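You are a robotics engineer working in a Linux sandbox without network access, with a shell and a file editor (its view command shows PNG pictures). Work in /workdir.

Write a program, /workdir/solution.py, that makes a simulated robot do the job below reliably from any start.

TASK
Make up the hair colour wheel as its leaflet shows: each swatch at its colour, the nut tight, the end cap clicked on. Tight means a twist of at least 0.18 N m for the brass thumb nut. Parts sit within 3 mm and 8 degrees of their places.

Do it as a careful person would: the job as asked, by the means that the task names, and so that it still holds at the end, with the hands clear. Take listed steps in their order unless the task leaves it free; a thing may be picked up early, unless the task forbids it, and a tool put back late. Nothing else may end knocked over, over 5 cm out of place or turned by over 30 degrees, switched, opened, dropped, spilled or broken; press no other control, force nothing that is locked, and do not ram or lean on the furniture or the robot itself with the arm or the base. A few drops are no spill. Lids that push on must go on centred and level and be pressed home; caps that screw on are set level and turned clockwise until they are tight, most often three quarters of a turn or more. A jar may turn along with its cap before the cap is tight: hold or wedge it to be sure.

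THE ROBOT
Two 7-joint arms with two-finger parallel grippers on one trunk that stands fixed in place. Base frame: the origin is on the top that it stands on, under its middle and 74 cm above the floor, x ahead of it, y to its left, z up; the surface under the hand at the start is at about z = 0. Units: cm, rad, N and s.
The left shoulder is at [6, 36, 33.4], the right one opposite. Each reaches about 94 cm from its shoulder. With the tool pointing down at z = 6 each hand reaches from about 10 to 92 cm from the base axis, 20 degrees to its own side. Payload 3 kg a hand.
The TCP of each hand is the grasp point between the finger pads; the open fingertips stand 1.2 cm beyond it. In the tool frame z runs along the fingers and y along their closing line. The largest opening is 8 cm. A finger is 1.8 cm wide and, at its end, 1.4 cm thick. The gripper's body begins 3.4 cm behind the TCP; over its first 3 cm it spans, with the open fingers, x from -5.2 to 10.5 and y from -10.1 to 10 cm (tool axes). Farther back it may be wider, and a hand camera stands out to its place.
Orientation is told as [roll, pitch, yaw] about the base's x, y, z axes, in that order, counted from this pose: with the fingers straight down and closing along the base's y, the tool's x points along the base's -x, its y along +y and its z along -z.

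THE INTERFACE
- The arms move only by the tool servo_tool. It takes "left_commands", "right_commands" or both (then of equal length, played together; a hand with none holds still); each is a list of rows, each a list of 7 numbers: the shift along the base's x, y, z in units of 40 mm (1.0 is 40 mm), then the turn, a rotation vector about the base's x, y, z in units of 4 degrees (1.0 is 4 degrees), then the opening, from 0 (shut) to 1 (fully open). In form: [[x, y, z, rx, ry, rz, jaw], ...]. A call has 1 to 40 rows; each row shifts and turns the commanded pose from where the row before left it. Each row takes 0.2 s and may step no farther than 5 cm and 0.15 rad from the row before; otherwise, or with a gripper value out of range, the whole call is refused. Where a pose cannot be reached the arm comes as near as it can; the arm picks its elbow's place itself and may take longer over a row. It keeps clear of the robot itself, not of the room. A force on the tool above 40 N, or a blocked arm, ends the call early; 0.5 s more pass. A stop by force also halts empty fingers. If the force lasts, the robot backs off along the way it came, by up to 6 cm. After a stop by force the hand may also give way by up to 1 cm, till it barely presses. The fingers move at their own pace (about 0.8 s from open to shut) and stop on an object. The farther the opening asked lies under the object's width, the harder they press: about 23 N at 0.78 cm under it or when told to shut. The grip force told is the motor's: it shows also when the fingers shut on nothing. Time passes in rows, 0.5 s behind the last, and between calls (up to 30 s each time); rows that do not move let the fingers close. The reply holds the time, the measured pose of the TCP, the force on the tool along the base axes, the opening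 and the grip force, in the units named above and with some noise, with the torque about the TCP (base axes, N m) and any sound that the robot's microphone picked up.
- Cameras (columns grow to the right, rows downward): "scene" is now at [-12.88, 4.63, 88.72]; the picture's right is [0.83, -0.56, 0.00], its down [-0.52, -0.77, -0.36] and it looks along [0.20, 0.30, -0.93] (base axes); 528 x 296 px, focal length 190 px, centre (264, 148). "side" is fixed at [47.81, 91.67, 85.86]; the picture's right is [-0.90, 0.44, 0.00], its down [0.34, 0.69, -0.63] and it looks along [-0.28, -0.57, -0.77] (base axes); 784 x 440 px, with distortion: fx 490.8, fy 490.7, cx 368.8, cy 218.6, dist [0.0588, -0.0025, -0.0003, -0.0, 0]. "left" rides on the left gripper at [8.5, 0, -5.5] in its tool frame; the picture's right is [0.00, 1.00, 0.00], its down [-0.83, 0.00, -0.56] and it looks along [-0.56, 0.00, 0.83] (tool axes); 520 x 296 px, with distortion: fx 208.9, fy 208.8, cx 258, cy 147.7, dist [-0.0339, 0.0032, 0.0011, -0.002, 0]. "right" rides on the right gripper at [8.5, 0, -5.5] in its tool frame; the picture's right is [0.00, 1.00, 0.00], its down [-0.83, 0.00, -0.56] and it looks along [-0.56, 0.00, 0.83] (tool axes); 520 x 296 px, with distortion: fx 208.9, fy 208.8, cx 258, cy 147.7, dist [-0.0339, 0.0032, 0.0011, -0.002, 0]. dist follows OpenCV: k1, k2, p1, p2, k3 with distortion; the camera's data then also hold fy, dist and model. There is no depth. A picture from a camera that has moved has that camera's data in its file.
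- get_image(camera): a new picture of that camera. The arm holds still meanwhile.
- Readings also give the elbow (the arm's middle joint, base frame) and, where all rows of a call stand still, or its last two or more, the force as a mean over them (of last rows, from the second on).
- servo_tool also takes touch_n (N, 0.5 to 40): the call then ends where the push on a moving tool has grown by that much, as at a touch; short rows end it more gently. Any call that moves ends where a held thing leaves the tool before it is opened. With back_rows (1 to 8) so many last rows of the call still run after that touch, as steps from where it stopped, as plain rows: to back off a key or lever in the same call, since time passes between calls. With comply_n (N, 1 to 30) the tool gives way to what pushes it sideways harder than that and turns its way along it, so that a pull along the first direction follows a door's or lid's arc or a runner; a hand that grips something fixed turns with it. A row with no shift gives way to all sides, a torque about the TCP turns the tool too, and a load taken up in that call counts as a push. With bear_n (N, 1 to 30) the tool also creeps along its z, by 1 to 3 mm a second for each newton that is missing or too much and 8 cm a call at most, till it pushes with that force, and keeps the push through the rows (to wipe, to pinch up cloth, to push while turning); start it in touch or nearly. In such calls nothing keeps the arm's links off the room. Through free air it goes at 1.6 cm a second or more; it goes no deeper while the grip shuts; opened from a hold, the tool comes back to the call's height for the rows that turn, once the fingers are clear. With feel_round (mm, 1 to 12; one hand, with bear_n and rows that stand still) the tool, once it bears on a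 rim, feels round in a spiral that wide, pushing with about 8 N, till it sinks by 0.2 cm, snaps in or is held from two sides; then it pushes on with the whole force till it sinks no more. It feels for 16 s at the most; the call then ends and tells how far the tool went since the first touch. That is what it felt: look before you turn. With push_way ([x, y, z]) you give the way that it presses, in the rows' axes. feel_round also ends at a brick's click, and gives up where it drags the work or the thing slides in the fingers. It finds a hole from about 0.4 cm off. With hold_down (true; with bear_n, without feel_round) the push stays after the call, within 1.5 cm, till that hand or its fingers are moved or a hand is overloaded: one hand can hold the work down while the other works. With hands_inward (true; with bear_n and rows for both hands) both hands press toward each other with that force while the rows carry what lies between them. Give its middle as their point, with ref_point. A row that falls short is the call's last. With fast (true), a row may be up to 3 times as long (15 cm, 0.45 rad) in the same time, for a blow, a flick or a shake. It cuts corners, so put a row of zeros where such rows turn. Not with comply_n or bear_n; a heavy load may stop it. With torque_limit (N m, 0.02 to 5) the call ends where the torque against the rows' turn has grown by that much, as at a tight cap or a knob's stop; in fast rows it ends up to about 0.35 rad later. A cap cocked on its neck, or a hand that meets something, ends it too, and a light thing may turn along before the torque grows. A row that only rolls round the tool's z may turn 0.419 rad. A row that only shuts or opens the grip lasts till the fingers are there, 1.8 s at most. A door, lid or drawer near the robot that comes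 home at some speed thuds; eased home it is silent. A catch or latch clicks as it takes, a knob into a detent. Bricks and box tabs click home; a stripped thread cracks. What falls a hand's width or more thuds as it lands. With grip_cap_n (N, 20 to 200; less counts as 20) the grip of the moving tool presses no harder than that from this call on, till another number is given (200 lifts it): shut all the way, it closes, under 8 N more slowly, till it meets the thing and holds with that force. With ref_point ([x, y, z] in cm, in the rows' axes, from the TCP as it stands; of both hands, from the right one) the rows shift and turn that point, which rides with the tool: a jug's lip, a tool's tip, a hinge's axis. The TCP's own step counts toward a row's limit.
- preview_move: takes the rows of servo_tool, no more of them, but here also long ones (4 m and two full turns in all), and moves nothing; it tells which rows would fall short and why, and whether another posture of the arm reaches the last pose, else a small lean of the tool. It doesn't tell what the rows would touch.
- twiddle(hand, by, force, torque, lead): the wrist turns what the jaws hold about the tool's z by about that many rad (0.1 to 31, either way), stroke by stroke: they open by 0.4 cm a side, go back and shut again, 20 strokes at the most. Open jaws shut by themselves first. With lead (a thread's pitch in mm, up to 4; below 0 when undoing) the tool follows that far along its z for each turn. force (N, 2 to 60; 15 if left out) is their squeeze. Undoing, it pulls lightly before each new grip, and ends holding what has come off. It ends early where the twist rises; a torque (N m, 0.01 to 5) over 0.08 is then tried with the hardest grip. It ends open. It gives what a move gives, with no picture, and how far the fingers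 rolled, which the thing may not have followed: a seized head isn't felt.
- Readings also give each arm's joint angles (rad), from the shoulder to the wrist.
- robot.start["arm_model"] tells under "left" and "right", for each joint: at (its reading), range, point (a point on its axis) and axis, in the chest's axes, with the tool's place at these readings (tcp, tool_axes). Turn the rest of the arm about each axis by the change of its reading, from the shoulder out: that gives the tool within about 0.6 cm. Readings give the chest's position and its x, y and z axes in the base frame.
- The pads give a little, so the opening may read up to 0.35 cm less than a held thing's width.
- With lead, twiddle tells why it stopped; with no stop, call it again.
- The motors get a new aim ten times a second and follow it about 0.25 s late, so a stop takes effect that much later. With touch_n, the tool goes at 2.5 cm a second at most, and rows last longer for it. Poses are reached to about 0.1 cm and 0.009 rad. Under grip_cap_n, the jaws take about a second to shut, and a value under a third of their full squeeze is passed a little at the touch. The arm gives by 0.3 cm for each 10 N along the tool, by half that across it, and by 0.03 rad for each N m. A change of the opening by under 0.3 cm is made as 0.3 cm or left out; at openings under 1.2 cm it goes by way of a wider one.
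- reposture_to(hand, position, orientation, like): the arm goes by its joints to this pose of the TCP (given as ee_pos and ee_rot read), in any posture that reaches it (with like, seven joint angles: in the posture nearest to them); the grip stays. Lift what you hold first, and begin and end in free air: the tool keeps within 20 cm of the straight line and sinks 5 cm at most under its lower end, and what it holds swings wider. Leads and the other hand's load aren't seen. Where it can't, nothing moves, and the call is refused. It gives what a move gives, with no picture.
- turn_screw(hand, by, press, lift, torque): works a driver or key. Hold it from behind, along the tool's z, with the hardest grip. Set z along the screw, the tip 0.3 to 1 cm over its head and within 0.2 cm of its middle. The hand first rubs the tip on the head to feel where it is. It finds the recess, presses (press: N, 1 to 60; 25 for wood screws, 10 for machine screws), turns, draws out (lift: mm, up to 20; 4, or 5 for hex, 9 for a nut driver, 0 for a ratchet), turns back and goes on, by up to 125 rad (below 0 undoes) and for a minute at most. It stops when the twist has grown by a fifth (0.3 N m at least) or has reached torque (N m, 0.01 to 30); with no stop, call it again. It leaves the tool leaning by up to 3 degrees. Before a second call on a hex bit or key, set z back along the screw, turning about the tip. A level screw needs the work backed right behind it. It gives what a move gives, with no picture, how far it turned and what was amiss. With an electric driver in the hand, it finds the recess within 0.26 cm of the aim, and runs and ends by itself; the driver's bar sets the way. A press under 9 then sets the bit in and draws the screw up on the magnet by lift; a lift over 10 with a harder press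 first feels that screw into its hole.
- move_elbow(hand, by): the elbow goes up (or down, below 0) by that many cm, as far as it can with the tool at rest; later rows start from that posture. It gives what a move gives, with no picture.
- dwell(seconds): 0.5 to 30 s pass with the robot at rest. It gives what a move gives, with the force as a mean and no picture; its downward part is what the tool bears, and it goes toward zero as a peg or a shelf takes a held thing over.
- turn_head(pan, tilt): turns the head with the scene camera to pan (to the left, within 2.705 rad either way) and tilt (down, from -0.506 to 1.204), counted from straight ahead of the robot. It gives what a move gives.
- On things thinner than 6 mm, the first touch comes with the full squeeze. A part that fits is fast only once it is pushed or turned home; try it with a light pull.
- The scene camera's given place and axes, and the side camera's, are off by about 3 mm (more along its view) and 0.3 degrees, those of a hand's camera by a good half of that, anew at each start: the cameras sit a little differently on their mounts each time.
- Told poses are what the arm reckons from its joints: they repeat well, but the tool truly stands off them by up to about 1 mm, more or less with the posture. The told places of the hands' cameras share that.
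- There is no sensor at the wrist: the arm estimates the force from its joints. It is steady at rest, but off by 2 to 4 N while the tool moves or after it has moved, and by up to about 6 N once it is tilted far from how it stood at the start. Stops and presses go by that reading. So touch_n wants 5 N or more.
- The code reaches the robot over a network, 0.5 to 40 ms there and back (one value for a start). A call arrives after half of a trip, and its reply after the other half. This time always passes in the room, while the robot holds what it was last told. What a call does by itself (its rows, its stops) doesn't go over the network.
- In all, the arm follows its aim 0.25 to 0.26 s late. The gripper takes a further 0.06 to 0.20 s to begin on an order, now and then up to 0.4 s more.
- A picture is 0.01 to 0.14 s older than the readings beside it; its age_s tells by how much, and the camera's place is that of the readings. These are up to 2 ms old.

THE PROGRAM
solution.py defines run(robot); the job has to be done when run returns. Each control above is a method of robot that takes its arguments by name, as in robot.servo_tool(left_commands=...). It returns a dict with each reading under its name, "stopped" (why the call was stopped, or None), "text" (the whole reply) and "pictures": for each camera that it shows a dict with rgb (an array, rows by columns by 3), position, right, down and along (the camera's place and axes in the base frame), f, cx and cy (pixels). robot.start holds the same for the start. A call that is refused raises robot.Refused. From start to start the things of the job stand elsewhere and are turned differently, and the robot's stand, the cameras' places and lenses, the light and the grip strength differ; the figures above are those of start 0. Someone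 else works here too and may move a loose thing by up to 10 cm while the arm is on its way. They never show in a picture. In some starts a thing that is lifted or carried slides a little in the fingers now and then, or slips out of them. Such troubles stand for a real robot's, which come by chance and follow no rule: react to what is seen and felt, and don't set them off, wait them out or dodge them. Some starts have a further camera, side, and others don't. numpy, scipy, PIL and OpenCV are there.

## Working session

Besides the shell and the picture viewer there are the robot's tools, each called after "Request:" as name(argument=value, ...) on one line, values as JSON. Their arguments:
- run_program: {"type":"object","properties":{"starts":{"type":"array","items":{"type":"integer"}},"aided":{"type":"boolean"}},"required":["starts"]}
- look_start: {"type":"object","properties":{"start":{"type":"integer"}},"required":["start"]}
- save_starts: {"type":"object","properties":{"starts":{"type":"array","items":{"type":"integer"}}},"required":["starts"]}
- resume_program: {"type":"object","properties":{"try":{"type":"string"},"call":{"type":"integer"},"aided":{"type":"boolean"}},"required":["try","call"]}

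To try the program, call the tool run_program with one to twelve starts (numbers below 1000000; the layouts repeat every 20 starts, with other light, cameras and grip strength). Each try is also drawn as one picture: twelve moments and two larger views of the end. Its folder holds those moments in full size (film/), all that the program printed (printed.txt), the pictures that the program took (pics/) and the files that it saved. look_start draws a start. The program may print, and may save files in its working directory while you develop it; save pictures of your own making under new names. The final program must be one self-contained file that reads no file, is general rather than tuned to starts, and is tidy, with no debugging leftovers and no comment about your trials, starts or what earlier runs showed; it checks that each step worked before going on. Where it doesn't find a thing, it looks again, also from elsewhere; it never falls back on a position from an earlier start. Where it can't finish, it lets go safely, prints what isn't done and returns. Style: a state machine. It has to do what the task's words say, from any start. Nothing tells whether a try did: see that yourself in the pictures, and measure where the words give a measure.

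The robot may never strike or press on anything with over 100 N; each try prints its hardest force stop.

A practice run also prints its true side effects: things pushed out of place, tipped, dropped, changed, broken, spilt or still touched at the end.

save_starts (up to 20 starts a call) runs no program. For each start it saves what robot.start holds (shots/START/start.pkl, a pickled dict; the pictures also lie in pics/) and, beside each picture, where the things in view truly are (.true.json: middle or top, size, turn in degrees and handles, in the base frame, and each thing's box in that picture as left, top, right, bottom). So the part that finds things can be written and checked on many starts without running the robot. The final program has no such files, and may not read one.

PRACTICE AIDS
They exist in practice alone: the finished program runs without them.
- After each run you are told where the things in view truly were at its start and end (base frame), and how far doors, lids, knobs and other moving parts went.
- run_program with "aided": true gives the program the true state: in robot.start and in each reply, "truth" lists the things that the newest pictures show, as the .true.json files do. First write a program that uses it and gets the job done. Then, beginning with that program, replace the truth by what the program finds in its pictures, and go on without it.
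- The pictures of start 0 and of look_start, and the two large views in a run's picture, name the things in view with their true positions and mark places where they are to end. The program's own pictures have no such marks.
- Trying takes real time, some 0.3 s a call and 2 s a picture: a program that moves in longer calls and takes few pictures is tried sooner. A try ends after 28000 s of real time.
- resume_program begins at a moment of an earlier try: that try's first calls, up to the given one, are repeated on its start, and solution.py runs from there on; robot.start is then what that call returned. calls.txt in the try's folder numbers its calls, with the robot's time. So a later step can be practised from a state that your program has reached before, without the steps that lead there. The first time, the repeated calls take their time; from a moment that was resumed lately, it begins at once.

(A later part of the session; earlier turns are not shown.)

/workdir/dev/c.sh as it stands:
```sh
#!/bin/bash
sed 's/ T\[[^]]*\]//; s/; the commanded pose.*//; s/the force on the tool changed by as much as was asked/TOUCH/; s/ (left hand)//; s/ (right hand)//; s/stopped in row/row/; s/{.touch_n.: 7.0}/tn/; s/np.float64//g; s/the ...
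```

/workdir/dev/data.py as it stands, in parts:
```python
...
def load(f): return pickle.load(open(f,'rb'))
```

Request:
run_program(starts=[221,222,223,225,226,227,228,230,231,232,236,269])

```text
start 221: the program ran to its end; ended at 988 s after 475 calls; force stops 0; side effects: none; picture: runs/054_start221/film.png
truly, at the start (base frame, cm): colour wheel base middle [34.9, 37.2, 3.6], turned -88.0 degrees; black hair swatch middle [7.0, 23.0, 0.8], turned -8.0 degrees; brown hair swatch middle [41.9, 56.0, 0.8], turned -31.0 degrees; red hair swatch middle [40.4, 13.7, 0.8], turned 97.0 degrees; orange hair swatch middle [16.1, 44.7, 0.8], turned 138.0 degrees; gold hair swatch middle [10.0, 1.7, 0.8], turned 36.0 degrees; white hair swatch middle [5.1, 64.3, 0.8], turned 13.0 degrees; grey hair swatch middle [20.3, 17.4, 0.8], turned -73.0 degrees; blue hair swatch middle [34.0, 60.5, 0.8], turned -125.0 degrees; green hair swatch middle [19.6, 71.9, 0.8], turned 55.0 degrees; purple hair swatch middle [29.6, 15.7, 0.8], turned 156.0 degrees; spacer sleeve middle [10.4, 66.5, 0.8], turned 152.0 degrees; clamp disc middle [43.4, -7.4, 0.8], turned 146.0 degrees; brass thumb nut middle [19.5, 6.9, 0.7], turned -150.0 degrees; pink end cap middle [39.9, 81.0, 0.9], turned 63.0 degrees; wheel leaflet middle [59.4, 35.5, 13.3], turned -90.0 degrees
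truly, at the end (base frame, cm): colour wheel base middle [34.8, 37.0, 3.6], turned -88.0 degrees; black hair swatch middle [42.5, 37.2, 2.4], turned -88.0 degrees; brown hair swatch middle [41.2, 32.6, 2.4], turned -124.0 degrees; red hair swatch middle [37.4, 29.8, 2.4], turned -160.0 degrees; orange hair swatch middle [32.6, 29.6, 2.4], turned 163.0 degrees; gold hair swatch middle [28.8, 32.3, 2.4], turned 127.0 degrees; white hair swatch middle [27.1, 36.7, 2.4], turned 92.0 degrees; grey hair swatch middle [28.4, 41.3, 2.4], turned 56.0 degrees; blue hair swatch middle [32.2, 44.2, 2.4], turned 20.0 degrees; green hair swatch middle [36.9, 44.4, 2.4], turned -16.0 degrees; purple hair swatch middle [40.9, 41.6, 2.4], turned -52.0 degrees; clamp disc middle [34.7, 37.0, 4.0], turned 66.0 degrees; brass thumb nut middle [34.8, 37.0, 5.5], turned 41.0 degrees; pink end cap middle [34.8, 37.0, 7.1], turned -17.0 degrees
!! sits 59 sleeve True [ 0.   -0.04 -0.02] 0.32
orange: it has slid in the fingers
Done: the wheel is made up.
!! real 545 sim 988.3

start 222: the program ran to its end; ended at 719 s after 423 calls; force stops 0; side effects: none; picture: runs/054_start222/film.png
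truly, at the start (base frame, cm): colour wheel base middle [25.8, 40.8, 3.6], turned -95.0 degrees; black hair swatch middle [19.7, 22.1, 0.8], turned -130.0 degrees; brown hair swatch middle [21.1, 60.4, 0.8], turned 99.0 degrees; red hair swatch middle [30.5, 12.9, 0.8], turned -102.0 degrees; orange hair swatch middle [-3.0, 50.9, 0.8], turned 81.0 degrees; gold hair swatch middle [8.2, 10.7, 0.8], turned -62.0 degrees; white hair swatch middle [7.0, 64.6, 0.8], turned -90.0 degrees; grey hair swatch middle [5.2, 20.8, 0.8], turned -95.0 degrees; blue hair swatch middle [17.4, 65.6, 0.8], turned -96.0 degrees; green hair swatch middle [33.9, 69.1, 0.8], turned -150.0 degrees; purple hair swatch middle [31.6, 20.5, 0.8], turned -38.0 degrees; spacer sleeve middle [28.3, 85.8, 0.8], turned -125.0 degrees; clamp disc middle [35.5, -1.0, 0.8], turned 134.0 degrees; brass thumb nut middle [14.9, 0.2, 0.7], turned -178.0 degrees; pink end cap middle [33.0, 75.7, 0.9], turned -2.0 degrees; wheel leaflet middle [53.3, 47.8, 13.3], turned -89.0 degrees
truly, at the end (base frame, cm): colour wheel base middle [28.8, 41.6, 3.6], turned -92.0 degrees; black hair swatch middle [36.5, 41.3, 2.4], turned -91.0 degrees; brown hair swatch middle [34.8, 36.8, 2.4], turned -128.0 degrees; red hair swatch middle [30.9, 34.1, 2.4], turned -164.0 degrees; orange hair swatch middle [-7.5, 43.4, 0.8], turned 26.0 degrees; gold hair swatch middle [8.2, 10.7, 0.8], turned -62.0 degrees; white hair swatch middle [7.0, 64.6, 0.8], turned -90.0 degrees; grey hair swatch middle [5.2, 20.8, 0.8], turned -95.0 degrees; blue hair swatch middle [17.4, 65.6, 0.8], turned -96.0 degrees; green hair swatch middle [33.9, 69.1, 0.8], turned -150.0 degrees; purple hair swatch middle [31.6, 20.5, 0.8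], turned -38.0 degrees; spacer sleeve middle [28.8, 41.5, 2.4], turned -104.0 degrees; clamp disc middle [35.5, -1.0, 0.8], turned 134.0 degrees; brass thumb nut middle [14.9, 0.2, 0.7], turned -178.0 degrees; pink end cap middle [33.0, 75.7, 0.9], turned -2.0 degrees; thumb handle middle [16.2, -78.9, 0.8], turned 0.0 degrees
!! sits 69 sleeve True [-0.05  0.   -0.09] 0.33
!! see 145 orange n1 r0 [-0.8 49.7  0. ] f-0.20
orange: it is not where it seemed to be
orange: neither arm reaches it
orange: neither arm reaches it
orange: neither arm reaches it
orange: neither arm reaches it
orange: neither arm reaches it
orange: neither arm reaches it
orange: neither arm reaches it
orange: neither arm reaches it
orange: neither arm reaches it
orange: neither arm reaches it
orange: neither arm reaches it
orange: neither arm reaches it
orange: neither arm reaches it
Not done: orange, gold, white, grey, blue, green, purple, disc, nut, cap
!! real 451 sim 718.6

start 223: the program ran to its end; ended at 920 s after 481 calls; force stops 0; side effects: none; picture: runs/054_start223/film.png
truly, at the start (base frame, cm): colour wheel base middle [27.4, -4.8, 3.6], turned -93.0 degrees; black hair swatch middle [14.5, -21.8, 0.8], turned -92.0 degrees; brown hair swatch middle [33.9, 15.9, 0.8], turned -170.0 degrees; red hair swatch middle [29.8, -31.3, 0.8], turned -75.0 degrees; orange hair swatch middle [8.1, 8.5, 0.8], turned -58.0 degrees; gold hair swatch middle [22.3, -39.1, 0.8], turned 124.0 degrees; white hair swatch middle [22.0, 26.2, 0.8], turned -70.0 degrees; grey hair swatch middle [26.1, -24.3, 0.8], turned -101.0 degrees; blue hair swatch middle [22.7, 13.3, 0.8], turned -95.0 degrees; green hair swatch middle [43.8, 17.5, 0.8], turned -43.0 degrees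; purple hair swatch middle [35.6, -25.1, 0.8], turned -105.0 degrees; spacer sleeve middle [46.2, 9.3, 0.8], turned 65.0 degrees; clamp disc middle [36.7, -49.3, 0.8], turned 26.0 degrees; brass thumb nut middle [17.2, -47.6, 0.7], turned -154.0 degrees; pink end cap middle [31.2, 31.8, 0.9], turned -102.0 degrees; wheel leaflet middle [54.5, -16.6, 13.3], turned -94.0 degrees
truly, at the end (base frame, cm): colour wheel base middle [27.2, -4.6, 3.6], turned -93.0 degrees; black hair swatch middle [34.9, -5.1, 2.4], turned -93.0 degrees; brown hair swatch middle [33.2, -9.5, 2.4], turned -129.0 degrees; red hair swatch middle [29.2, -12.1, 2.4], turned -165.0 degrees; orange hair swatch middle [24.4, -11.8, 2.4], turned 158.0 degrees; gold hair swatch middle [20.8, -8.8, 2.4], turned 123.0 degrees; white hair swatch middle [19.5, -4.2, 2.4], turned 86.0 degrees; grey hair swatch middle [21.2, 0.2, 2.4], turned 51.0 degrees; blue hair swatch middle [25.2, 2.8, 2.4], turned 15.0 degrees; green hair swatch middle [30.0, 2.5, 2.4], turned -21.0 degrees; purple hair swatch middle [33.7, -0.5, 2.4], turned -58.0 degrees; spacer sleeve middle [27.2, -4.7, 2.4], turned -115.0 degrees; clamp disc middle [27.2, -4.6, 4.0], turned -75.0 degrees; brass thumb nut middle [27.2, -4.6, 5.5], turned -146.0 degrees; pink end cap middle [27.2, -4.6, 7.1], turned -39.0 degrees
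!! sits 51 sleeve True [-0.06  0.04 -0.02] 0.35
!! see 143 orange n1 r0 [5.8 7.5 0. ] f0.07
orange: it is not where it seemed to be
disc: it is not in the fingers, which stand 0.0 cm apart
nut: it has moved
Done: the wheel is made up.
!! real 546 sim 920.0

start 225: the program ran to its end; ended at 975 s after 449 calls; force stops 0; side effects: none; picture: runs/054_start225/film.png
truly, at the start (base frame, cm): colour wheel base middle [28.5, 34.0, 3.6], turned -94.0 degrees; black hair swatch middle [19.6, 8.0, 0.8], turned -97.0 degrees; brown hair swatch middle [34.2, 54.8, 0.8], turned -167.0 degrees; red hair swatch middle [44.3, 14.6, 0.8], turned 68.0 degrees; orange hair swatch middle [21.0, 53.2, 0.8], turned -87.0 degrees; gold hair swatch middle [30.1, 7.3, 0.8], turned 111.0 degrees; white hair swatch middle [15.9, 69.5, 0.8], turned -34.0 degrees; grey hair swatch middle [17.3, 16.3, 0.8], turned 106.0 degrees; blue hair swatch middle [27.3, 62.2, 0.8], turned -166.0 degrees; green hair swatch middle [39.0, 63.2, 0.8], turned -98.0 degrees; purple hair swatch middle [29.6, 15.1, 0.8], turned -83.0 degrees; spacer sleeve middle [4.2, 48.0, 0.8], turned 48.0 degrees; clamp disc middle [43.3, -9.7, 0.8], turned -154.0 degrees; brass thumb nut middle [25.3, -6.7, 0.7], turned -41.0 degrees; pink end cap middle [38.6, 76.5, 0.9], turned 29.0 degrees; wheel leaflet middle [58.3, 41.1, 13.3], turned -91.0 degrees
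truly, at the end (base frame, cm): colour wheel base middle [28.6, 34.0, 3.6], turned -95.0 degrees; black hair swatch middle [36.3, 33.3, 2.4], turned -95.0 degrees; brown hair swatch middle [34.4, 29.0, 2.4], turned -131.0 degrees; red hair swatch middle [30.4, 26.6, 2.4], turned -167.0 degrees; orange hair swatch middle [25.6, 26.8, 2.4], turned 157.0 degrees; gold hair swatch middle [22.0, 30.1, 2.4], turned 121.0 degrees; white hair swatch middle [20.8, 34.6, 2.4], turned 85.0 degrees; grey hair swatch middle [22.6, 39.0, 2.4], turned 49.0 degrees; blue hair swatch middle [26.7, 41.5, 2.4], turned 14.0 degrees; green hair swatch middle [31.5, 41.1, 2.4], turned -22.0 degrees; purple hair swatch middle [35.1, 38.0, 2.4], turned -58.0 degrees; spacer sleeve middle [28.5, 34.1, 2.4], turned 47.0 degrees; clamp disc middle [28.5, 34.0, 4.0], turned 47.0 degrees; brass thumb nut middle [28.6, 34.0, 5.5], turned -114.0 degrees; pink end cap middle [28.6, 34.0, 7.1], turned -130.0 degrees
!! sits 89 sleeve True [ 0.05  0.05 -0.04] 0.3
brown: it has moved
Done: the wheel is made up.
!! real 550 sim 975.2

start 226: the program ran to its end; ended at 1064 s after 549 calls; force stops 0; side effects: none; picture: runs/054_start226/film.png
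truly, at the start (base frame, cm): colour wheel base middle [23.3, 18.2, 3.6], turned -89.0 degrees; black hair swatch middle [21.8, -0.1, 0.8], turned -112.0 degrees; brown hair swatch middle [33.1, 38.0, 0.8], turned -18.0 degrees; red hair swatch middle [45.3, -8.7, 0.8], turned -114.0 degrees; orange hair swatch middle [17.5, 38.4, 0.8], turned 6.0 degrees; gold hair swatch middle [27.8, -16.4, 0.8], turned 27.0 degrees; white hair swatch middle [22.6, 50.5, 0.8], turned -107.0 degrees; grey hair swatch middle [13.1, -1.2, 0.8], turned 125.0 degrees; blue hair swatch middle [23.2, 39.4, 0.8], turned -155.0 degrees; green hair swatch middle [36.1, 49.4, 0.8], turned 113.0 degrees; purple hair swatch middle [33.5, 0.5, 0.8], turned -113.0 degrees; spacer sleeve middle [14.2, 45.9, 0.8], turned -32.0 degrees; clamp disc middle [47.0, -20.5, 0.8], turned -24.0 degrees; brass thumb nut middle [8.0, -21.2, 0.7], turned 138.0 degrees; pink end cap middle [44.0, 51.0, 0.9], turned 164.0 degrees; wheel leaflet middle [52.2, 17.5, 13.3], turned -85.0 degrees
truly, at the end (base frame, cm): colour wheel base middle [23.3, 18.1, 3.6], turned -89.0 degrees; black hair swatch middle [31.0, 18.2, 2.4], turned -90.0 degrees; brown hair swatch middle [29.6, 13.6, 2.4], turned -125.0 degrees; red hair swatch middle [25.7, 10.8, 2.4], turned -162.0 degrees; orange hair swatch middle [21.0, 10.7, 2.4], turned 162.0 degrees; gold hair swatch middle [17.1, 13.4, 2.4], turned 127.0 degrees; white hair swatch middle [15.6, 17.9, 2.4], turned 91.0 degrees; grey hair swatch middle [17.0, 22.4, 2.4], turned 55.0 degrees; blue hair swatch middle [20.8, 25.3, 2.4], turned 19.0 degrees; green hair swatch middle [25.5, 25.4, 2.4], turned -17.0 degrees; purple hair swatch middle [29.4, 22.7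, 2.4], turned -54.0 degrees; spacer sleeve middle [23.3, 18.0, 2.4], turned 102.0 degrees; clamp disc middle [23.2, 18.0, 4.0], turned 76.0 degrees; brass thumb nut middle [23.3, 18.1, 5.5], turned 98.0 degrees; pink end cap middle [23.3, 18.1, 7.1], turned 3.0 degrees
!! sits 82 sleeve True [ 0.09 -0.08  0.01] 0.3
orange: the arm cannot get there in this posture
orange: the arm cannot get there in this posture
nut: it has moved
Done: the wheel is made up.
!! real 642 sim 1063.7

start 227: the program ran to its end; ended at 852 s after 432 calls; force stops 0; side effects: none; picture: runs/054_start227/film.png
truly, at the start (base frame, cm): colour wheel base middle [31.0, 25.5, 3.6], turned -90.0 degrees; black hair swatch middle [25.4, 3.4, 0.8], turned -100.0 degrees; brown hair swatch middle [36.5, 46.1, 0.8], turned 169.0 degrees; red hair swatch middle [33.7, 0.5, 0.8], turned -160.0 degrees; orange hair swatch middle [22.2, 43.9, 0.8], turned 75.0 degrees; gold hair swatch middle [17.6, -7.1, 0.8], turned -169.0 degrees; white hair swatch middle [20.5, 63.8, 0.8], turned -125.0 degrees; grey hair swatch middle [6.1, 13.6, 0.8], turned 78.0 degrees; blue hair swatch middle [24.4, 55.9, 0.8], turned -45.0 degrees; green hair swatch middle [35.6, 58.1, 0.8], turned 70.0 degrees; purple hair swatch middle [34.3, 8.6, 0.8], turned 104.0 degrees; spacer sleeve middle [49.6, 53.8, 0.8], turned 96.0 degrees; clamp disc middle [6.3, -20.0, 0.8], turned -116.0 degrees; brass thumb nut middle [29.0, -15.4, 0.7], turned -143.0 degrees; pink end cap middle [13.8, 67.4, 0.9], turned 129.0 degrees; wheel leaflet middle [57.5, 21.0, 13.3], turned -84.0 degrees
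truly, at the end (base frame, cm): colour wheel base middle [30.9, 25.5, 3.6], turned -90.0 degrees; black hair swatch middle [38.6, 25.5, 2.4], turned -90.0 degrees; brown hair swatch middle [37.1, 20.9, 2.4], turned -126.0 degrees; red hair swatch middle [33.3, 18.2, 2.4], turned -162.0 degrees; orange hair swatch middle [28.5, 18.2, 2.4], turned 162.0 degrees; gold hair swatch middle [24.7, 20.9, 2.4], turned 125.0 degrees; white hair swatch middle [23.2, 25.4, 2.4], turned 90.0 degrees; grey hair swatch middle [24.7, 29.9, 2.4], turned 54.0 degrees; blue hair swatch middle [28.5, 32.8, 2.4], turned 17.0 degrees; green hair swatch middle [33.2, 32.8, 2.4], turned -18.0 degrees; purple hair swatch middle [37.1, 30.0, 2.4], turned -54.0 degrees; spacer sleeve middle [30.9, 25.5, 2.4], turned -103.0 degrees; clamp disc middle [30.9, 25.5, 4.0], turned 68.0 degrees; brass thumb nut middle [30.9, 25.5, 5.5], turned -88.0 degrees; pink end cap middle [30.9, 25.5, 7.1], turned 130.0 degrees
!! sits 65 sleeve True [ 0.06 -0.11 -0.1 ] 0.32
Done: the wheel is made up.
!! real 507 sim 852.4

start 228: the program ran to its end; ended at 1112 s after 575 calls; force stops 0; side effects: none; picture: runs/054_start228/film.png
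truly, at the start (base frame, cm): colour wheel base middle [27.0, -7.5, 3.6], turned -89.0 degrees; black hair swatch middle [21.2, -24.8, 0.8], turned -97.0 degrees; brown hair swatch middle [39.7, 9.3, 0.8], turned 74.0 degrees; red hair swatch middle [42.5, -27.9, 0.8], turned -108.0 degrees; orange hair swatch middle [26.0, 9.1, 0.8], turned 97.0 degrees; gold hair swatch middle [23.9, -37.5, 0.8], turned -125.0 degrees; white hair swatch middle [31.1, 29.9, 0.8], turned -33.0 degrees; grey hair swatch middle [2.4, -14.0, 0.8], turned 47.0 degrees; blue hair swatch middle [17.0, 18.3, 0.8], turned -118.0 degrees; green hair swatch middle [46.5, 19.4, 0.8], turned 139.0 degrees; purple hair swatch middle [32.2, -30.6, 0.8], turned 141.0 degrees; spacer sleeve middle [31.6, 16.4, 0.8], turned -106.0 degrees; clamp disc middle [51.9, -41.4, 0.8], turned -118.0 degrees; brass thumb nut middle [31.1, -40.9, 0.7], turned -157.0 degrees; pink end cap middle [21.2, 32.5, 0.9], turned 60.0 degrees; wheel leaflet middle [59.5, -8.7, 13.3], turned -90.0 degrees
truly, at the end (base frame, cm): colour wheel base middle [27.0, -7.6, 3.6], turned -89.0 degrees; black hair swatch middle [34.7, -7.5, 2.4], turned -90.0 degrees; brown hair swatch middle [33.3, -12.0, 2.4], turned -125.0 degrees; red hair swatch middle [29.5, -14.9, 2.4], turned -161.0 degrees; orange hair swatch middle [24.7, -14.9, 2.4], turned 162.0 degrees; gold hair swatch middle [20.8, -12.2, 2.4], turned 127.0 degrees; white hair swatch middle [19.3, -7.7, 2.4], turned 91.0 degrees; grey hair swatch middle [20.7, -3.2, 2.4], turned 55.0 degrees; blue hair swatch middle [24.5, -0.3, 2.4], turned 19.0 degrees; green hair swatch middle [29.3, -0.2, 2.4], turned -17.0 degrees; purple hair swatch middle [33.1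, -2.9, 2.4], turned -53.0 degrees; spacer sleeve middle [27.0, -7.6, 2.4], turned 116.0 degrees; clamp disc middle [27.0, -7.5, 4.0], turned -78.0 degrees; brass thumb nut middle [27.0, -7.6, 5.5], turned -171.0 degrees; pink end cap middle [27.0, -7.6, 7.1], turned 179.0 degrees
!! sits 50 sleeve True [-0.04  0.06 -0.11] 0.31
red: it has slid in the fingers
orange: it has slid in the fingers
gold: it is not in the fingers, which stand 0.0 cm apart
nut: it is not in the fingers, which stand 0.0 cm apart
cap: it has moved
Done: the wheel is made up.
!! real 625 sim 1112.4

start 230: the program ran to its end; ended at 981 s after 496 calls; force stops 0; side effects: none; picture: runs/054_start230/film.png
truly, at the start (base frame, cm): colour wheel base middle [31.0, -4.5, 3.6], turned -90.0 degrees; black hair swatch middle [14.1, -20.9, 0.8], turned -102.0 degrees; brown hair swatch middle [35.8, 18.1, 0.8], turned 148.0 degrees; red hair swatch middle [51.0, -31.2, 0.8], turned -139.0 degrees; orange hair swatch middle [22.6, 14.9, 0.8], turned -98.0 degrees; gold hair swatch middle [22.8, -34.1, 0.8], turned -103.0 degrees; white hair swatch middle [18.6, 26.7, 0.8], turned -5.0 degrees; grey hair swatch middle [23.1, -26.4, 0.8], turned 163.0 degrees; blue hair swatch middle [26.5, 21.2, 0.8], turned -94.0 degrees; green hair swatch middle [46.6, 22.8, 0.8], turned -111.0 degrees; purple hair swatch middle [36.2, -22.5, 0.8], turned -175.0 degrees; spacer sleeve middle [4.0, 18.0, 0.8], turned -152.0 degrees; clamp disc middle [32.5, -43.9, 0.8], turned -101.0 degrees; brass thumb nut middle [17.8, -48.7, 0.7], turned -161.0 degrees; pink end cap middle [31.1, 31.9, 0.9], turned -165.0 degrees; wheel leaflet middle [55.5, -3.5, 13.3], turned -89.0 degrees
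truly, at the end (base frame, cm): colour wheel base middle [30.9, -4.4, 3.6], turned -90.0 degrees; black hair swatch middle [38.6, -4.4, 2.4], turned -90.0 degrees; brown hair swatch middle [37.2, -8.9, 2.4], turned -126.0 degrees; red hair swatch middle [33.3, -11.7, 2.4], turned -163.0 degrees; orange hair swatch middle [28.6, -11.7, 2.4], turned 161.0 degrees; gold hair swatch middle [24.7, -8.9, 2.4], turned 125.0 degrees; white hair swatch middle [23.3, -4.4, 2.4], turned 90.0 degrees; grey hair swatch middle [24.7, 0.1, 2.4], turned 54.0 degrees; blue hair swatch middle [28.5, 2.9, 2.4], turned 18.0 degrees; green hair swatch middle [33.3, 2.9, 2.4], turned -18.0 degrees; purple hair swatch middle [37.1, 0.1, 2.4], turned -54.0 degrees; spacer sleeve middle [30.9, -4.5, 2.4], turned 167.0 degrees; clamp disc middle [30.9, -4.4, 4.0], turned 148.0 degrees; brass thumb nut middle [30.9, -4.4, 5.5], turned 66.0 degrees; pink end cap middle [30.9, -4.4, 7.1], turned -85.0 degrees
!! sits 52 sleeve True [-0.03  0.   -0.01] 0.33
disc: it is not in the fingers, which stand 0.0 cm apart
nut: it has moved
Done: the wheel is made up.
!! real 558 sim 980.8

start 231: the program ran to its end; ended at 971 s after 464 calls; force stops 0; side effects: none; picture: runs/054_start231/film.png
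truly, at the start (base frame, cm): colour wheel base middle [31.0, 35.5, 3.6], turned -90.0 degrees; black hair swatch middle [27.4, 6.2, 0.8], turned 163.0 degrees; brown hair swatch middle [38.6, 54.3, 0.8], turned 112.0 degrees; red hair swatch middle [37.6, 9.1, 0.8], turned -75.0 degrees; orange hair swatch middle [13.4, 47.9, 0.8], turned -20.0 degrees; gold hair swatch middle [15.4, 8.8, 0.8], turned 86.0 degrees; white hair swatch middle [14.0, 57.2, 0.8], turned -64.0 degrees; grey hair swatch middle [15.8, 17.1, 0.8], turned -115.0 degrees; blue hair swatch middle [22.0, 64.3, 0.8], turned -100.0 degrees; green hair swatch middle [28.0, 52.5, 0.8], turned -76.0 degrees; purple hair swatch middle [33.9, 17.8, 0.8], turned 8.0 degrees; spacer sleeve middle [32.2, 69.7, 0.8], turned 88.0 degrees; clamp disc middle [43.6, -7.8, 0.8], turned -130.0 degrees; brass thumb nut middle [16.0, -7.1, 0.7], turned 132.0 degrees; pink end cap middle [14.6, 77.8, 0.9], turned -4.0 degrees; wheel leaflet middle [57.8, 33.5, 13.3], turned -90.0 degrees
truly, at the end (base frame, cm): colour wheel base middle [31.0, 35.5, 3.6], turned -90.0 degrees; black hair swatch middle [38.8, 35.5, 2.4], turned -90.0 degrees; brown hair swatch middle [37.2, 31.0, 2.4], turned -127.0 degrees; red hair swatch middle [33.4, 28.2, 2.4], turned -162.0 degrees; orange hair swatch middle [28.6, 28.2, 2.4], turned 161.0 degrees; gold hair swatch middle [24.8, 31.1, 2.4], turned 126.0 degrees; white hair swatch middle [23.3, 35.6, 2.4], turned 89.0 degrees; grey hair swatch middle [24.8, 40.0, 2.4], turned 54.0 degrees; blue hair swatch middle [28.6, 42.8, 2.4], turned 18.0 degrees; green hair swatch middle [33.4, 42.8, 2.4], turned -18.0 degrees; purple hair swatch middle [37.3, 40.0, 2.4], turned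 -54.0 degrees; spacer sleeve middle [31.1, 35.6, 2.4], turned 107.0 degrees; clamp disc middle [31.0, 35.5, 4.0], turned 49.0 degrees; brass thumb nut middle [31.0, 35.5, 5.5], turned -56.0 degrees; pink end cap middle [31.0, 35.5, 7.1], turned 36.0 degrees
!! sits 61 sleeve True [0.17 0.05 0.01] 0.33
Done: the wheel is made up.
!! real 552 sim 971.1

start 232: the program ran to its end; ended at 857 s after 425 calls; force stops 0; side effects: none; picture: runs/054_start232/film.png
truly, at the start (base frame, cm): colour wheel base middle [31.0, 25.5, 3.6], turned -90.0 degrees; black hair swatch middle [23.1, 9.0, 0.8], turned 98.0 degrees; brown hair swatch middle [29.0, 54.3, 0.8], turned -82.0 degrees; red hair swatch middle [30.9, -1.0, 0.8], turned -115.0 degrees; orange hair swatch middle [30.2, 43.5, 0.8], turned -103.0 degrees; gold hair swatch middle [16.1, -5.3, 0.8], turned -5.0 degrees; white hair swatch middle [22.2, 60.8, 0.8], turned 134.0 degrees; grey hair swatch middle [11.6, 10.3, 0.8], turned 162.0 degrees; blue hair swatch middle [14.3, 46.2, 0.8], turned -134.0 degrees; green hair swatch middle [40.2, 56.4, 0.8], turned -10.0 degrees; purple hair swatch middle [36.5, 9.0, 0.8], turned 82.0 degrees; spacer sleeve middle [39.8, 47.9, 0.8], turned -85.0 degrees; clamp disc middle [42.3, -12.1, 0.8], turned -173.0 degrees; brass thumb nut middle [24.9, -12.3, 0.7], turned -45.0 degrees; pink end cap middle [45.6, 67.8, 0.9], turned 8.0 degrees; wheel leaflet middle [58.2, 23.3, 13.3], turned -91.0 degrees
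truly, at the end (base frame, cm): colour wheel base middle [30.9, 25.5, 3.6], turned -90.0 degrees; black hair swatch middle [38.7, 25.4, 2.4], turned -90.0 degrees; brown hair swatch middle [37.2, 20.9, 2.4], turned -127.0 degrees; red hair swatch middle [33.3, 18.1, 2.4], turned -162.0 degrees; orange hair swatch middle [28.5, 18.2, 2.4], turned 162.0 degrees; gold hair swatch middle [24.7, 21.0, 2.4], turned 126.0 degrees; white hair swatch middle [23.3, 25.4, 2.4], turned 90.0 degrees; grey hair swatch middle [24.7, 29.9, 2.4], turned 54.0 degrees; blue hair swatch middle [28.5, 32.8, 2.4], turned 18.0 degrees; green hair swatch middle [33.3, 32.8, 2.4], turned -18.0 degrees; purple hair swatch middle [37.2, 30.0, 2.4], turned -54.0 degrees; spacer sleeve middle [31.0, 25.4, 2.4], turned -44.0 degrees; clamp disc middle [30.9, 25.5, 4.0], turned -113.0 degrees; brass thumb nut middle [30.9, 25.5, 5.5], turned -85.0 degrees; pink end cap middle [30.9, 25.5, 7.1], turned 129.0 degrees
!! sits 58 sleeve True [ 0.03 -0.01  0.01] 0.27
Done: the wheel is made up.
!! real 498 sim 856.6

start 236: the program ran to its end; ended at 1047 s after 552 calls; force stops 0; side effects: none; picture: runs/054_start236/film.png
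truly, at the start (base frame, cm): colour wheel base middle [32.0, 0.4, 3.6], turned -83.0 degrees; black hair swatch middle [19.5, -23.8, 0.8], turned -85.0 degrees; brown hair swatch middle [43.5, 24.4, 0.8], turned -172.0 degrees; red hair swatch middle [32.9, -25.9, 0.8], turned -5.0 degrees; orange hair swatch middle [21.4, 18.7, 0.8], turned 101.0 degrees; gold hair swatch middle [33.9, -17.8, 0.8], turned -74.0 degrees; white hair swatch middle [23.0, 34.7, 0.8], turned -112.0 degrees; grey hair swatch middle [23.7, -17.9, 0.8], turned -93.0 degrees; blue hair swatch middle [24.9, 28.2, 0.8], turned -86.0 degrees; green hair swatch middle [34.4, 23.4, 0.8], turned -167.0 degrees; purple hair swatch middle [42.8, -24.1, 0.8], turned 7.0 degrees; spacer sleeve middle [16.1, 27.2, 0.8], turned 116.0 degrees; clamp disc middle [28.2, -47.8, 0.8], turned -82.0 degrees; brass thumb nut middle [28.3, -36.0, 0.7], turned -113.0 degrees; pink end cap middle [32.7, 39.6, 0.9], turned -42.0 degrees; wheel leaflet middle [59.6, 0.2, 13.3], turned -91.0 degrees
truly, at the end (base frame, cm): colour wheel base middle [22.4, -1.2, 3.6], turned -83.0 degrees; black hair swatch middle [30.0, -0.3, 2.4], turned -82.0 degrees; brown hair swatch middle [29.1, -5.0, 2.4], turned -119.0 degrees; red hair swatch middle [25.6, -8.2, 2.4], turned -155.0 degrees; orange hair swatch middle [20.9, -8.8, 2.4], turned 169.0 degrees; gold hair swatch middle [16.7, -6.5, 2.4], turned 133.0 degrees; white hair swatch middle [14.8, -2.1, 2.4], turned 97.0 degrees; grey hair swatch middle [15.7, 2.5, 2.4], turned 61.0 degrees; blue hair swatch middle [19.1, 5.7, 2.4], turned 25.0 degrees; green hair swatch middle [23.8, 6.3, 2.4], turned -11.0 degrees; purple hair swatch middle [28.0, 4.0,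 2.4], turned -47.0 degrees; spacer sleeve middle [22.4, -1.2, 2.4], turned 128.0 degrees; clamp disc middle [22.4, -1.3, 4.0], turned 57.0 degrees; brass thumb nut middle [22.4, -1.2, 5.5], turned -90.0 degrees; pink end cap middle [22.4, -1.2, 7.1], turned -158.0 degrees
!! sits 74 sleeve True [ 0.04  0.   -0.01] 0.3
brown: it has slid in the fingers
orange: it has slid in the fingers
gold: it has slid in the fingers
Done: the wheel is made up.
!! real 622 sim 1046.9

start 269: the program ran to its end; ended at 1026 s after 531 calls; force stops 1, the hardest at 40 N; side effects: none; picture: runs/054_start269/film.png
truly, at the start (base frame, cm): colour wheel base middle [31.0, -14.5, 3.6], turned -90.0 degrees; black hair swatch middle [25.1, -34.9, 0.8], turned -76.0 degrees; brown hair swatch middle [41.4, 7.3, 0.8], turned 116.0 degrees; red hair swatch middle [36.5, -41.4, 0.8], turned -104.0 degrees; orange hair swatch middle [5.6, -11.0, 0.8], turned -19.0 degrees; gold hair swatch middle [18.9, -42.9, 0.8], turned -47.0 degrees; white hair swatch middle [18.3, 12.2, 0.8], turned -170.0 degrees; grey hair swatch middle [10.2, -21.5, 0.8], turned 70.0 degrees; blue hair swatch middle [25.5, 6.4, 0.8], turned -49.0 degrees; green hair swatch middle [42.9, 14.7, 0.8], turned -115.0 degrees; purple hair swatch middle [42.0, -32.4, 0.8], turned 13.0 degrees; spacer sleeve middle [18.3, 28.0, 0.8], turned 98.0 degrees; clamp disc middle [45.2, -56.4, 0.8], turned -44.0 degrees; brass thumb nut middle [12.4, -54.8, 0.7], turned -44.0 degrees; pink end cap middle [26.3, 13.3, 0.9], turned 180.0 degrees; wheel leaflet middle [59.3, -5.5, 13.3], turned -91.0 degrees
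truly, at the end (base frame, cm): colour wheel base middle [31.0, -14.5, 3.6], turned -90.0 degrees; black hair swatch middle [38.7, -14.5, 2.4], turned -90.0 degrees; brown hair swatch middle [37.2, -18.9, 2.4], turned -126.0 degrees; red hair swatch middle [33.4, -21.8, 2.4], turned -162.0 degrees; orange hair swatch middle [28.6, -21.8, 2.4], turned 162.0 degrees; gold hair swatch middle [24.8, -19.0, 2.4], turned 126.0 degrees; white hair swatch middle [23.3, -14.4, 2.4], turned 90.0 degrees; grey hair swatch middle [24.8, -9.9, 2.4], turned 53.0 degrees; blue hair swatch middle [28.6, -7.1, 2.4], turned 18.0 degrees; green hair swatch middle [33.4, -7.2, 2.4], turned -19.0 degrees; purple hair swatch middle [37.3, -10.0, 2.4], turned -54.0 degrees; spacer sleeve middle [31.0, -14.4, 2.4], turned 38.0 degrees; clamp disc middle [31.0, -14.5, 4.0], turned -179.0 degrees; brass thumb nut middle [31.0, -14.5, 5.5], turned -33.0 degrees; pink end cap middle [31.0, -14.5, 7.1], turned 81.0 degrees
!! sits 71 sleeve True [-0.05  0.11 -0.02] 0.31
black: it has moved
brown: it is not in the fingers, which stand 0.0 cm apart
grey: it has slid in the fingers
disc: the right arm was stopped on its way (stopped (right hand): the held thing left the tool; the commanded pose is now the measured one)
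Done: the wheel is made up.
!! real 606 sim 1026.5
```

View /workdir/runs/054_start222/film.png

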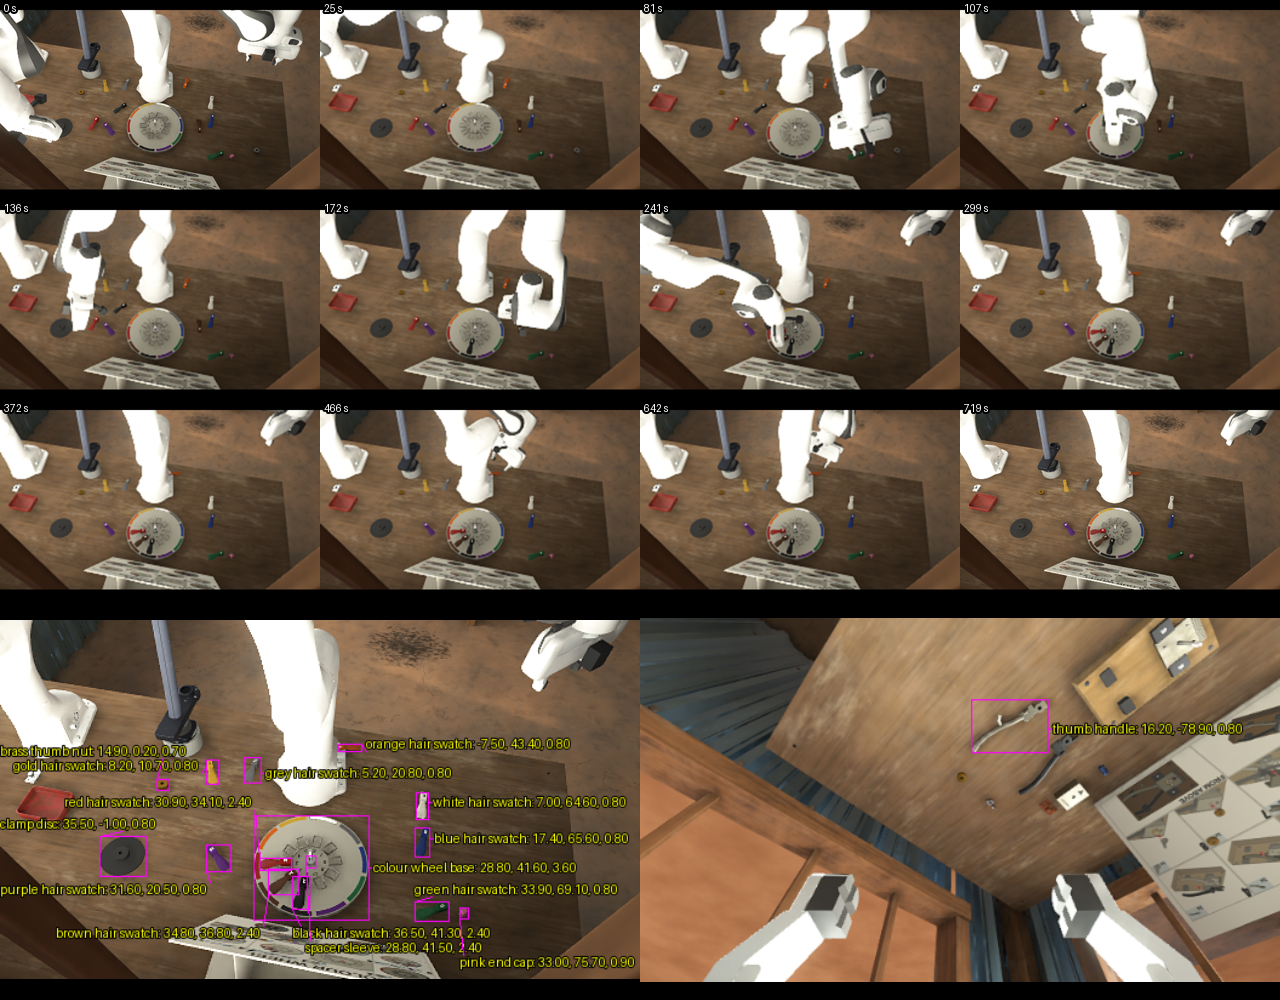

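```bash
cd /workdir; ls runs/054_start222 | head -5; grep -n -A40 '#143' runs/054_start222/log.txt | dev/c.sh | head -60; cat dev/t7.py; cat dev/t6.py
```

```text
calls.txt
film
film.png
log.txt
p0006.pkl
147:  #143 t257.4 servo l  p[4.73,80.63,42.44] r[-0.005,0.007,0.799] F[0.6,0.9,-1.3] g5.08 
148-  #144 t259.9 repos l  p[-2.13,52.06,5.02] r[0.003,0.785,2.288] F[0.2,1.6,-0.2] g5.08 dq 0.06 
149-     PLAN orange left [  0.  45. -38.] fetch [29.  62.6  0. ] room 3.43
150-  #145 pic left hover orange
151-!! see 145 orange n1 r0 [-0.8 49.7  0. ] f-0.20
152-orange: it is not where it seemed to be
153-  #147 t260.7 servo l  p[-2.13,52.05,5.02] r[0.003,0.785,2.288] F[0.3,1.5,-0.1] g5.08 
154-  #148 t263.3 repos l  p[4.65,80.73,42.45] r[-0.007,0.005,0.804] F[-0.7,2.2,0.2] g5.08 dq 0.04 
155-  #149 t266.2 repos r  p[50.52,-66.86,51.29] r[-0.395,-0.028,0.88] F[0.9,-1.2,0.1] g8.01 dq 0.04 
156-  #150 t268.4 repos r  p[62.43,-13.23,62.23] r[-0.694,0.421,2.395] F[1.0,-0.6,1.6] g8.01 dq 0.02 
157-  #151 t270.8 repos r  p[28.56,36.6,16.13] r[0.005,0.489,-1.57] F[0.8,-0.6,0.6] g8.01 dq 0.01 
158-  #152 pic right over-search orange
159-     SITS 152 orange False [-0.05 -0.39  0.  ] 0.04
160-  #153 t274.9 repos r  p[54.36,-8.33,53.2] r[-0.536,0.129,2.324] F[0.9,0.9,0.9] g8.01 dq 0.00 
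161-  #154 t277.0 repos r  p[49.42,-61.66,48.03] r[-0.265,-0.097,0.792] F[-0.5,0.8,0.6] g8.01 dq 0.01 
162-  #155 t279.6 repos r  p[4.77,-80.69,42.47] r[0.002,0.004,-0.801] F[-0.4,0.5,0.2] g8.01 dq 0.01 
163-  #156 t282.6 repos l  p[15.98,56.96,23.22] r[-0.002,0.489,1.567] F[-0.6,0.8,-1.5] g5.08 dq 0.03 
164-  #157 t283.7 servo l  p[15.98,56.96,23.23] r[-0.002,0.489,1.567] F[-0.7,0.7,-1.8] g7.98 
165-  #158 pic left search orange
166-  #159 t284.5 repos l  p[16.01,55.13,23.19] r[0.0,0.487,1.567] F[-1.7,0.8,-0.7] g7.98 dq 0.03 
167-  #160 pic left search orange
168-  #161 t289.0 repos l  p[-10.75,45.62,6.0] r[-0.004,0.705,2.442] F[0.2,1.9,-1.2] g7.98 dq 0.10 
169-  #162 pic left examine orange
170-  #163 t290.4 repos l  p[-21.17,58.16,8.85] r[0.028,0.195,2.047] F[-0.2,0.5,-1.4] g7.98 dq 0.17 
171-  #164 t291.6 repos l  p[-7.71,47.39,6.01] r[0.0,0.693,1.74] F[0.2,1.7,-2.0] g7.98 dq 0.06 
172-  #165 pic left examine orange
173-  #166 t293.1 repos l  p[-22.79,60.63,8.63] r[0.081,0.188,2.061] F[-0.8,0.6,-1.5] g7.98 dq 0.03 
174-  #167 t294.3 repos l  p[-11.59,44.16,6.0] r[-0.002,0.7,2.792] F[-0.4,1.6,0.5] g7.98 dq 0.10 
175-  #168 pic left examine orange
176-     SEE 168 orange n3 r0 [-6.4 41.4  0. ] f0.66
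177-orange: neither arm reaches it
178-  #170 t296.7 servo l  p[-11.61,44.17,5.98] r[0.0,0.702,2.791] F[-0.2,1.7,0.2] g7.98 
179-  #171 t298.6 repos l  p[4.78,80.69,42.58] r[-0.008,0.007,0.799] F[-0.5,1.1,-0.8] g7.98 dq 0.00 
180-  #172 t301.5 repos r  p[46.72,-66.27,40.63] r[-0.128,-0.035,0.867] F[-0.8,0.1,0.2] g8.01 dq 0.02 
181-  #173 t304.3 repos r  p[59.66,-19.06,38.76] r[-0.241,0.105,2.504] F[-0.5,0.5,1.2] g8.01 dq 0.02 
182-  #174 t306.8 repos r  p[28.71,36.63,16.17] r[0.002,0.489,-1.571] F[0.7,0.2,1.8] g8.01 dq 0.01 
183-  #175 pic right over-search orange
184-     SITS 175 orange False [-0.05 -0.39  0.  ] 0.04
185-  #176 t310.2 repos r  p[52.14,0.2,37.61] r[-0.22,0.115,3.102] F[0.7,0.9,-0.6] g8.01 dq 0.10 
186-  #177 t313.1 repos r  p[52.61,-58.95,40.13] r[-0.106,-0.016,1.167] F[-0.9,0.2,-1.1] g8.01 dq 0.04 
187-  #178 t316.1 repos r  p[4.81,-80.66,42.53] r[0.007,0.01,-0.801] F[-0.2,-0.8,0.1] g8.01 dq 0.01 
from t6 import *
from multiprocessing import Pool
import sys
def one(a):
    n,r,d,y,roll=a;room,sc,pl=world();p=BY[n]
    q=Pose(np.array([6,-36,0])+r*heading(np.radians(d)),np.radians(y+d),roll);sc.loose[p]=q
    if pl.part_room(p,q)<0 or (cdist(p.footprint(q)[:,:2],[[6,-36]])[:,0]-p.footprint(q)[:,3]).min()<7.8: return a,'.'
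    P=pl.plan(p,'left',0.)
    return a,'X' if P is None else 'd' if P.grasp.drags else 'g'
if __name__=='__main__':
  for n,roll in (('grey',0),('grey',1),('cap',0)):
    A=[(n,r,d,y,roll) for r in (9,10,11,12,13.5) for d in (-30,0,20,45,75) for y in ((0,60,90,180,270) if n=='grey' else (0,))]
    R=dict(Pool(4).map(one,A))
    print(n,roll)
    for r in (9,10,11,12,13.5): print(r,'  '.join(''.join(v for k,v in R.items() if k[1]==r and k[2]==d) for d in (-30,0,20,45,75)))
from vis import *
import time
def world():
    room,sc=Room(),Scene();sc.wheel=Pose(np.array([31,-14.5,0]),0.);room.post=sc.wheel.place
    a=np.radians(-1);room.leaflet=Pose(np.array([59.3,-5.5,0])-9.65*heading(a),a)
    T=dict(blue=(25.5,6.4,-49),green=(42.9,14.7,-115),purple=(42.1,-32.4,13),disc=(45.2,-56.4,0),nut=(12.4,-54.8,0),cap=(26.3,13.3,0))
    sc.loose={BY[n]:tpose(BY[n],dict(centre=[x,y,0],yaw=w,foot_top_z=[0])) for n,(x,y,w) in T.items()};sc.fitted=list(PARTS[:7])
    return room,sc,Planner(room,sc)
if __name__=='__main__':
    room,sc,pl=world();p=BY['grey']
    P=[cal(f'/workdir/runs/049_start249/p{n:04d}.pkl') for n in(313,316,319)]
    q=make_out(P,p,Pose(np.array([17,-32.5,0]),1.06,1),[0]);print(q)
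    sc.loose[p]=q
    G=[Grasp(h,y-q.yaw,l,0.,True,True) for h in HANDS for y in np.radians(np.arange(0,360,10)) for l in np.radians([10,25,40,46,52,57])]
    R=[(pl.hand_room(p,q,g),pl.cost(g.hand,g.table_path(p,q)),g) for g in G]
    for r,c,g in R:
        if np.isfinite(c): print(g.hand,round(np.degrees(g.turn+q.yaw)),round(np.degrees(g.lean)),round(r,2),round(c,2))
    print([(round(c,1),g.hand,np.degrees(g[1:4]).round()) for c,g in pl.fetching_grasps(p,q)[:5]])
    ims=[cv2.resize(crop(Q,q.carry(outline(Q,SHAPES[p,q.roll],q)),sc=2,centre=q.place,half=110),(440,440)) for Q in P]
    cv2.imwrite('../a.png',np.hstack(ims))
```

```bash
cd /workdir/dev; cat vis.py; cat data.py | head -40; python - <<'E'
import pickle,cv2,numpy as np
ims=[pickle.load(open(f'/workdir/runs/054_start222/p{n:04d}.pkl','rb'))[0]['rgb'] for n in (145,162,165,168)]
im=np.vstack([np.hstack(ims[:2]),np.hstack(ims[2:])])
cv2.imwrite('../a.png',cv2.resize(im[...,::-1],None,fx=1.3,fy=1.3))
E
```

```text
from sol import *
from data import index,load
def pic(f):
    c,r=load(f);h=r['hand'];R=Rotation.from_euler('xyz',r[h+'_ee_rot']).as_matrix()@TOOL_DOWN
    P=Picture(c,np.array(r[h+'_ee_pos']),R,r[h+'_finger_gap']);P.r=r;P.hand=h;P.f=f;P.T={t['name']:t for t in r.get('truth') or []};return P
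def crop(P,edges,sc=5,pad=10,col=(0,255,0),centre=None,half=None):
    u=P.project(edges);ok=(u[...,0]>-999).all(1);u=u[ok]
    if centre is None: lo=np.maximum(u.reshape(-1,2).min(0)-pad,0).astype(int);hi=(u.reshape(-1,2).max(0)+pad).astype(int)
    else: c=P.project(centre).astype(int);lo=np.maximum(c-half,0);hi=lo+2*half
    im=cv2.resize(P.data['rgb'][lo[1]:hi[1],lo[0]:hi[0],::-1],None,fx=sc,fy=sc,interpolation=cv2.INTER_CUBIC)
    for a,b in ((u-lo+.5)*sc-.5).round().astype(int): cv2.line(im,tuple(a),tuple(b),col,1)
    return im
import pickle,os
_M=pickle.load(open('mounts.pkl','rb')) if os.path.exists('mounts.pkl') else {}
def cal(f):
    P=pic(f);k=(f.split('/')[-2],P.hand)
    if k not in _M:
        L=[pic(g) for g,t in index(k[0]) if t=='view' or t.startswith(('hover','check'))];L=[Q for Q in L if Q.hand==P.hand][:9]
        E=np.array([Q.mount_error() for Q in L]);_M[k]=np.median(E,0);pickle.dump(_M,open('mounts.pkl','wb'))
        if abs(E-_M[k]).max()>.12: print('mount outlier',k,(E-_M[k])[abs(E-_M[k]).max(1)>.12].round(2))
    P.origin=P.origin+P.axes@_M[k];P.hide_fingers();return P
def tname(n): return {'sleeve':'spacer sleeve','disc':'clamp disc','nut':'brass thumb nut','cap':'pink end cap'}.get(n,n+' hair swatch')
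def tpose(part,t):
    a=np.radians(t['yaw']+90);p=np.array([*t['centre'][:2],t['foot_top_z'][0]])
    return Pose(p-2.2*heading(a),a) if part.is_swatch else Pose(p)
def twheel(P):
    W=P.T['colour wheel base'];return Pose(np.array([*W['centre'][:2],0]),np.radians(W['yaw']+90))
BY={p.name:p for p in PARTS}
np.set_printoptions(precision=3,suppress=True,linewidth=200)
import glob,pickle,os,numpy as np
def index(pat='03[01]*'):
    """list of (file, tag)"""
    out=[]
    for d in sorted(glob.glob('/workdir/runs/'+pat)):
        for l in open(d+'/log.txt') if os.path.exists(d+'/log.txt') else ():
            w=l.split()
            if len(w)>2 and w[1]=='pic': out.append((f'{d}/p{int(w[0][1:]):04d}.pkl',' '.join(w[3:])))
    return out
def load(f): return pickle.load(open(f,'rb'))
```

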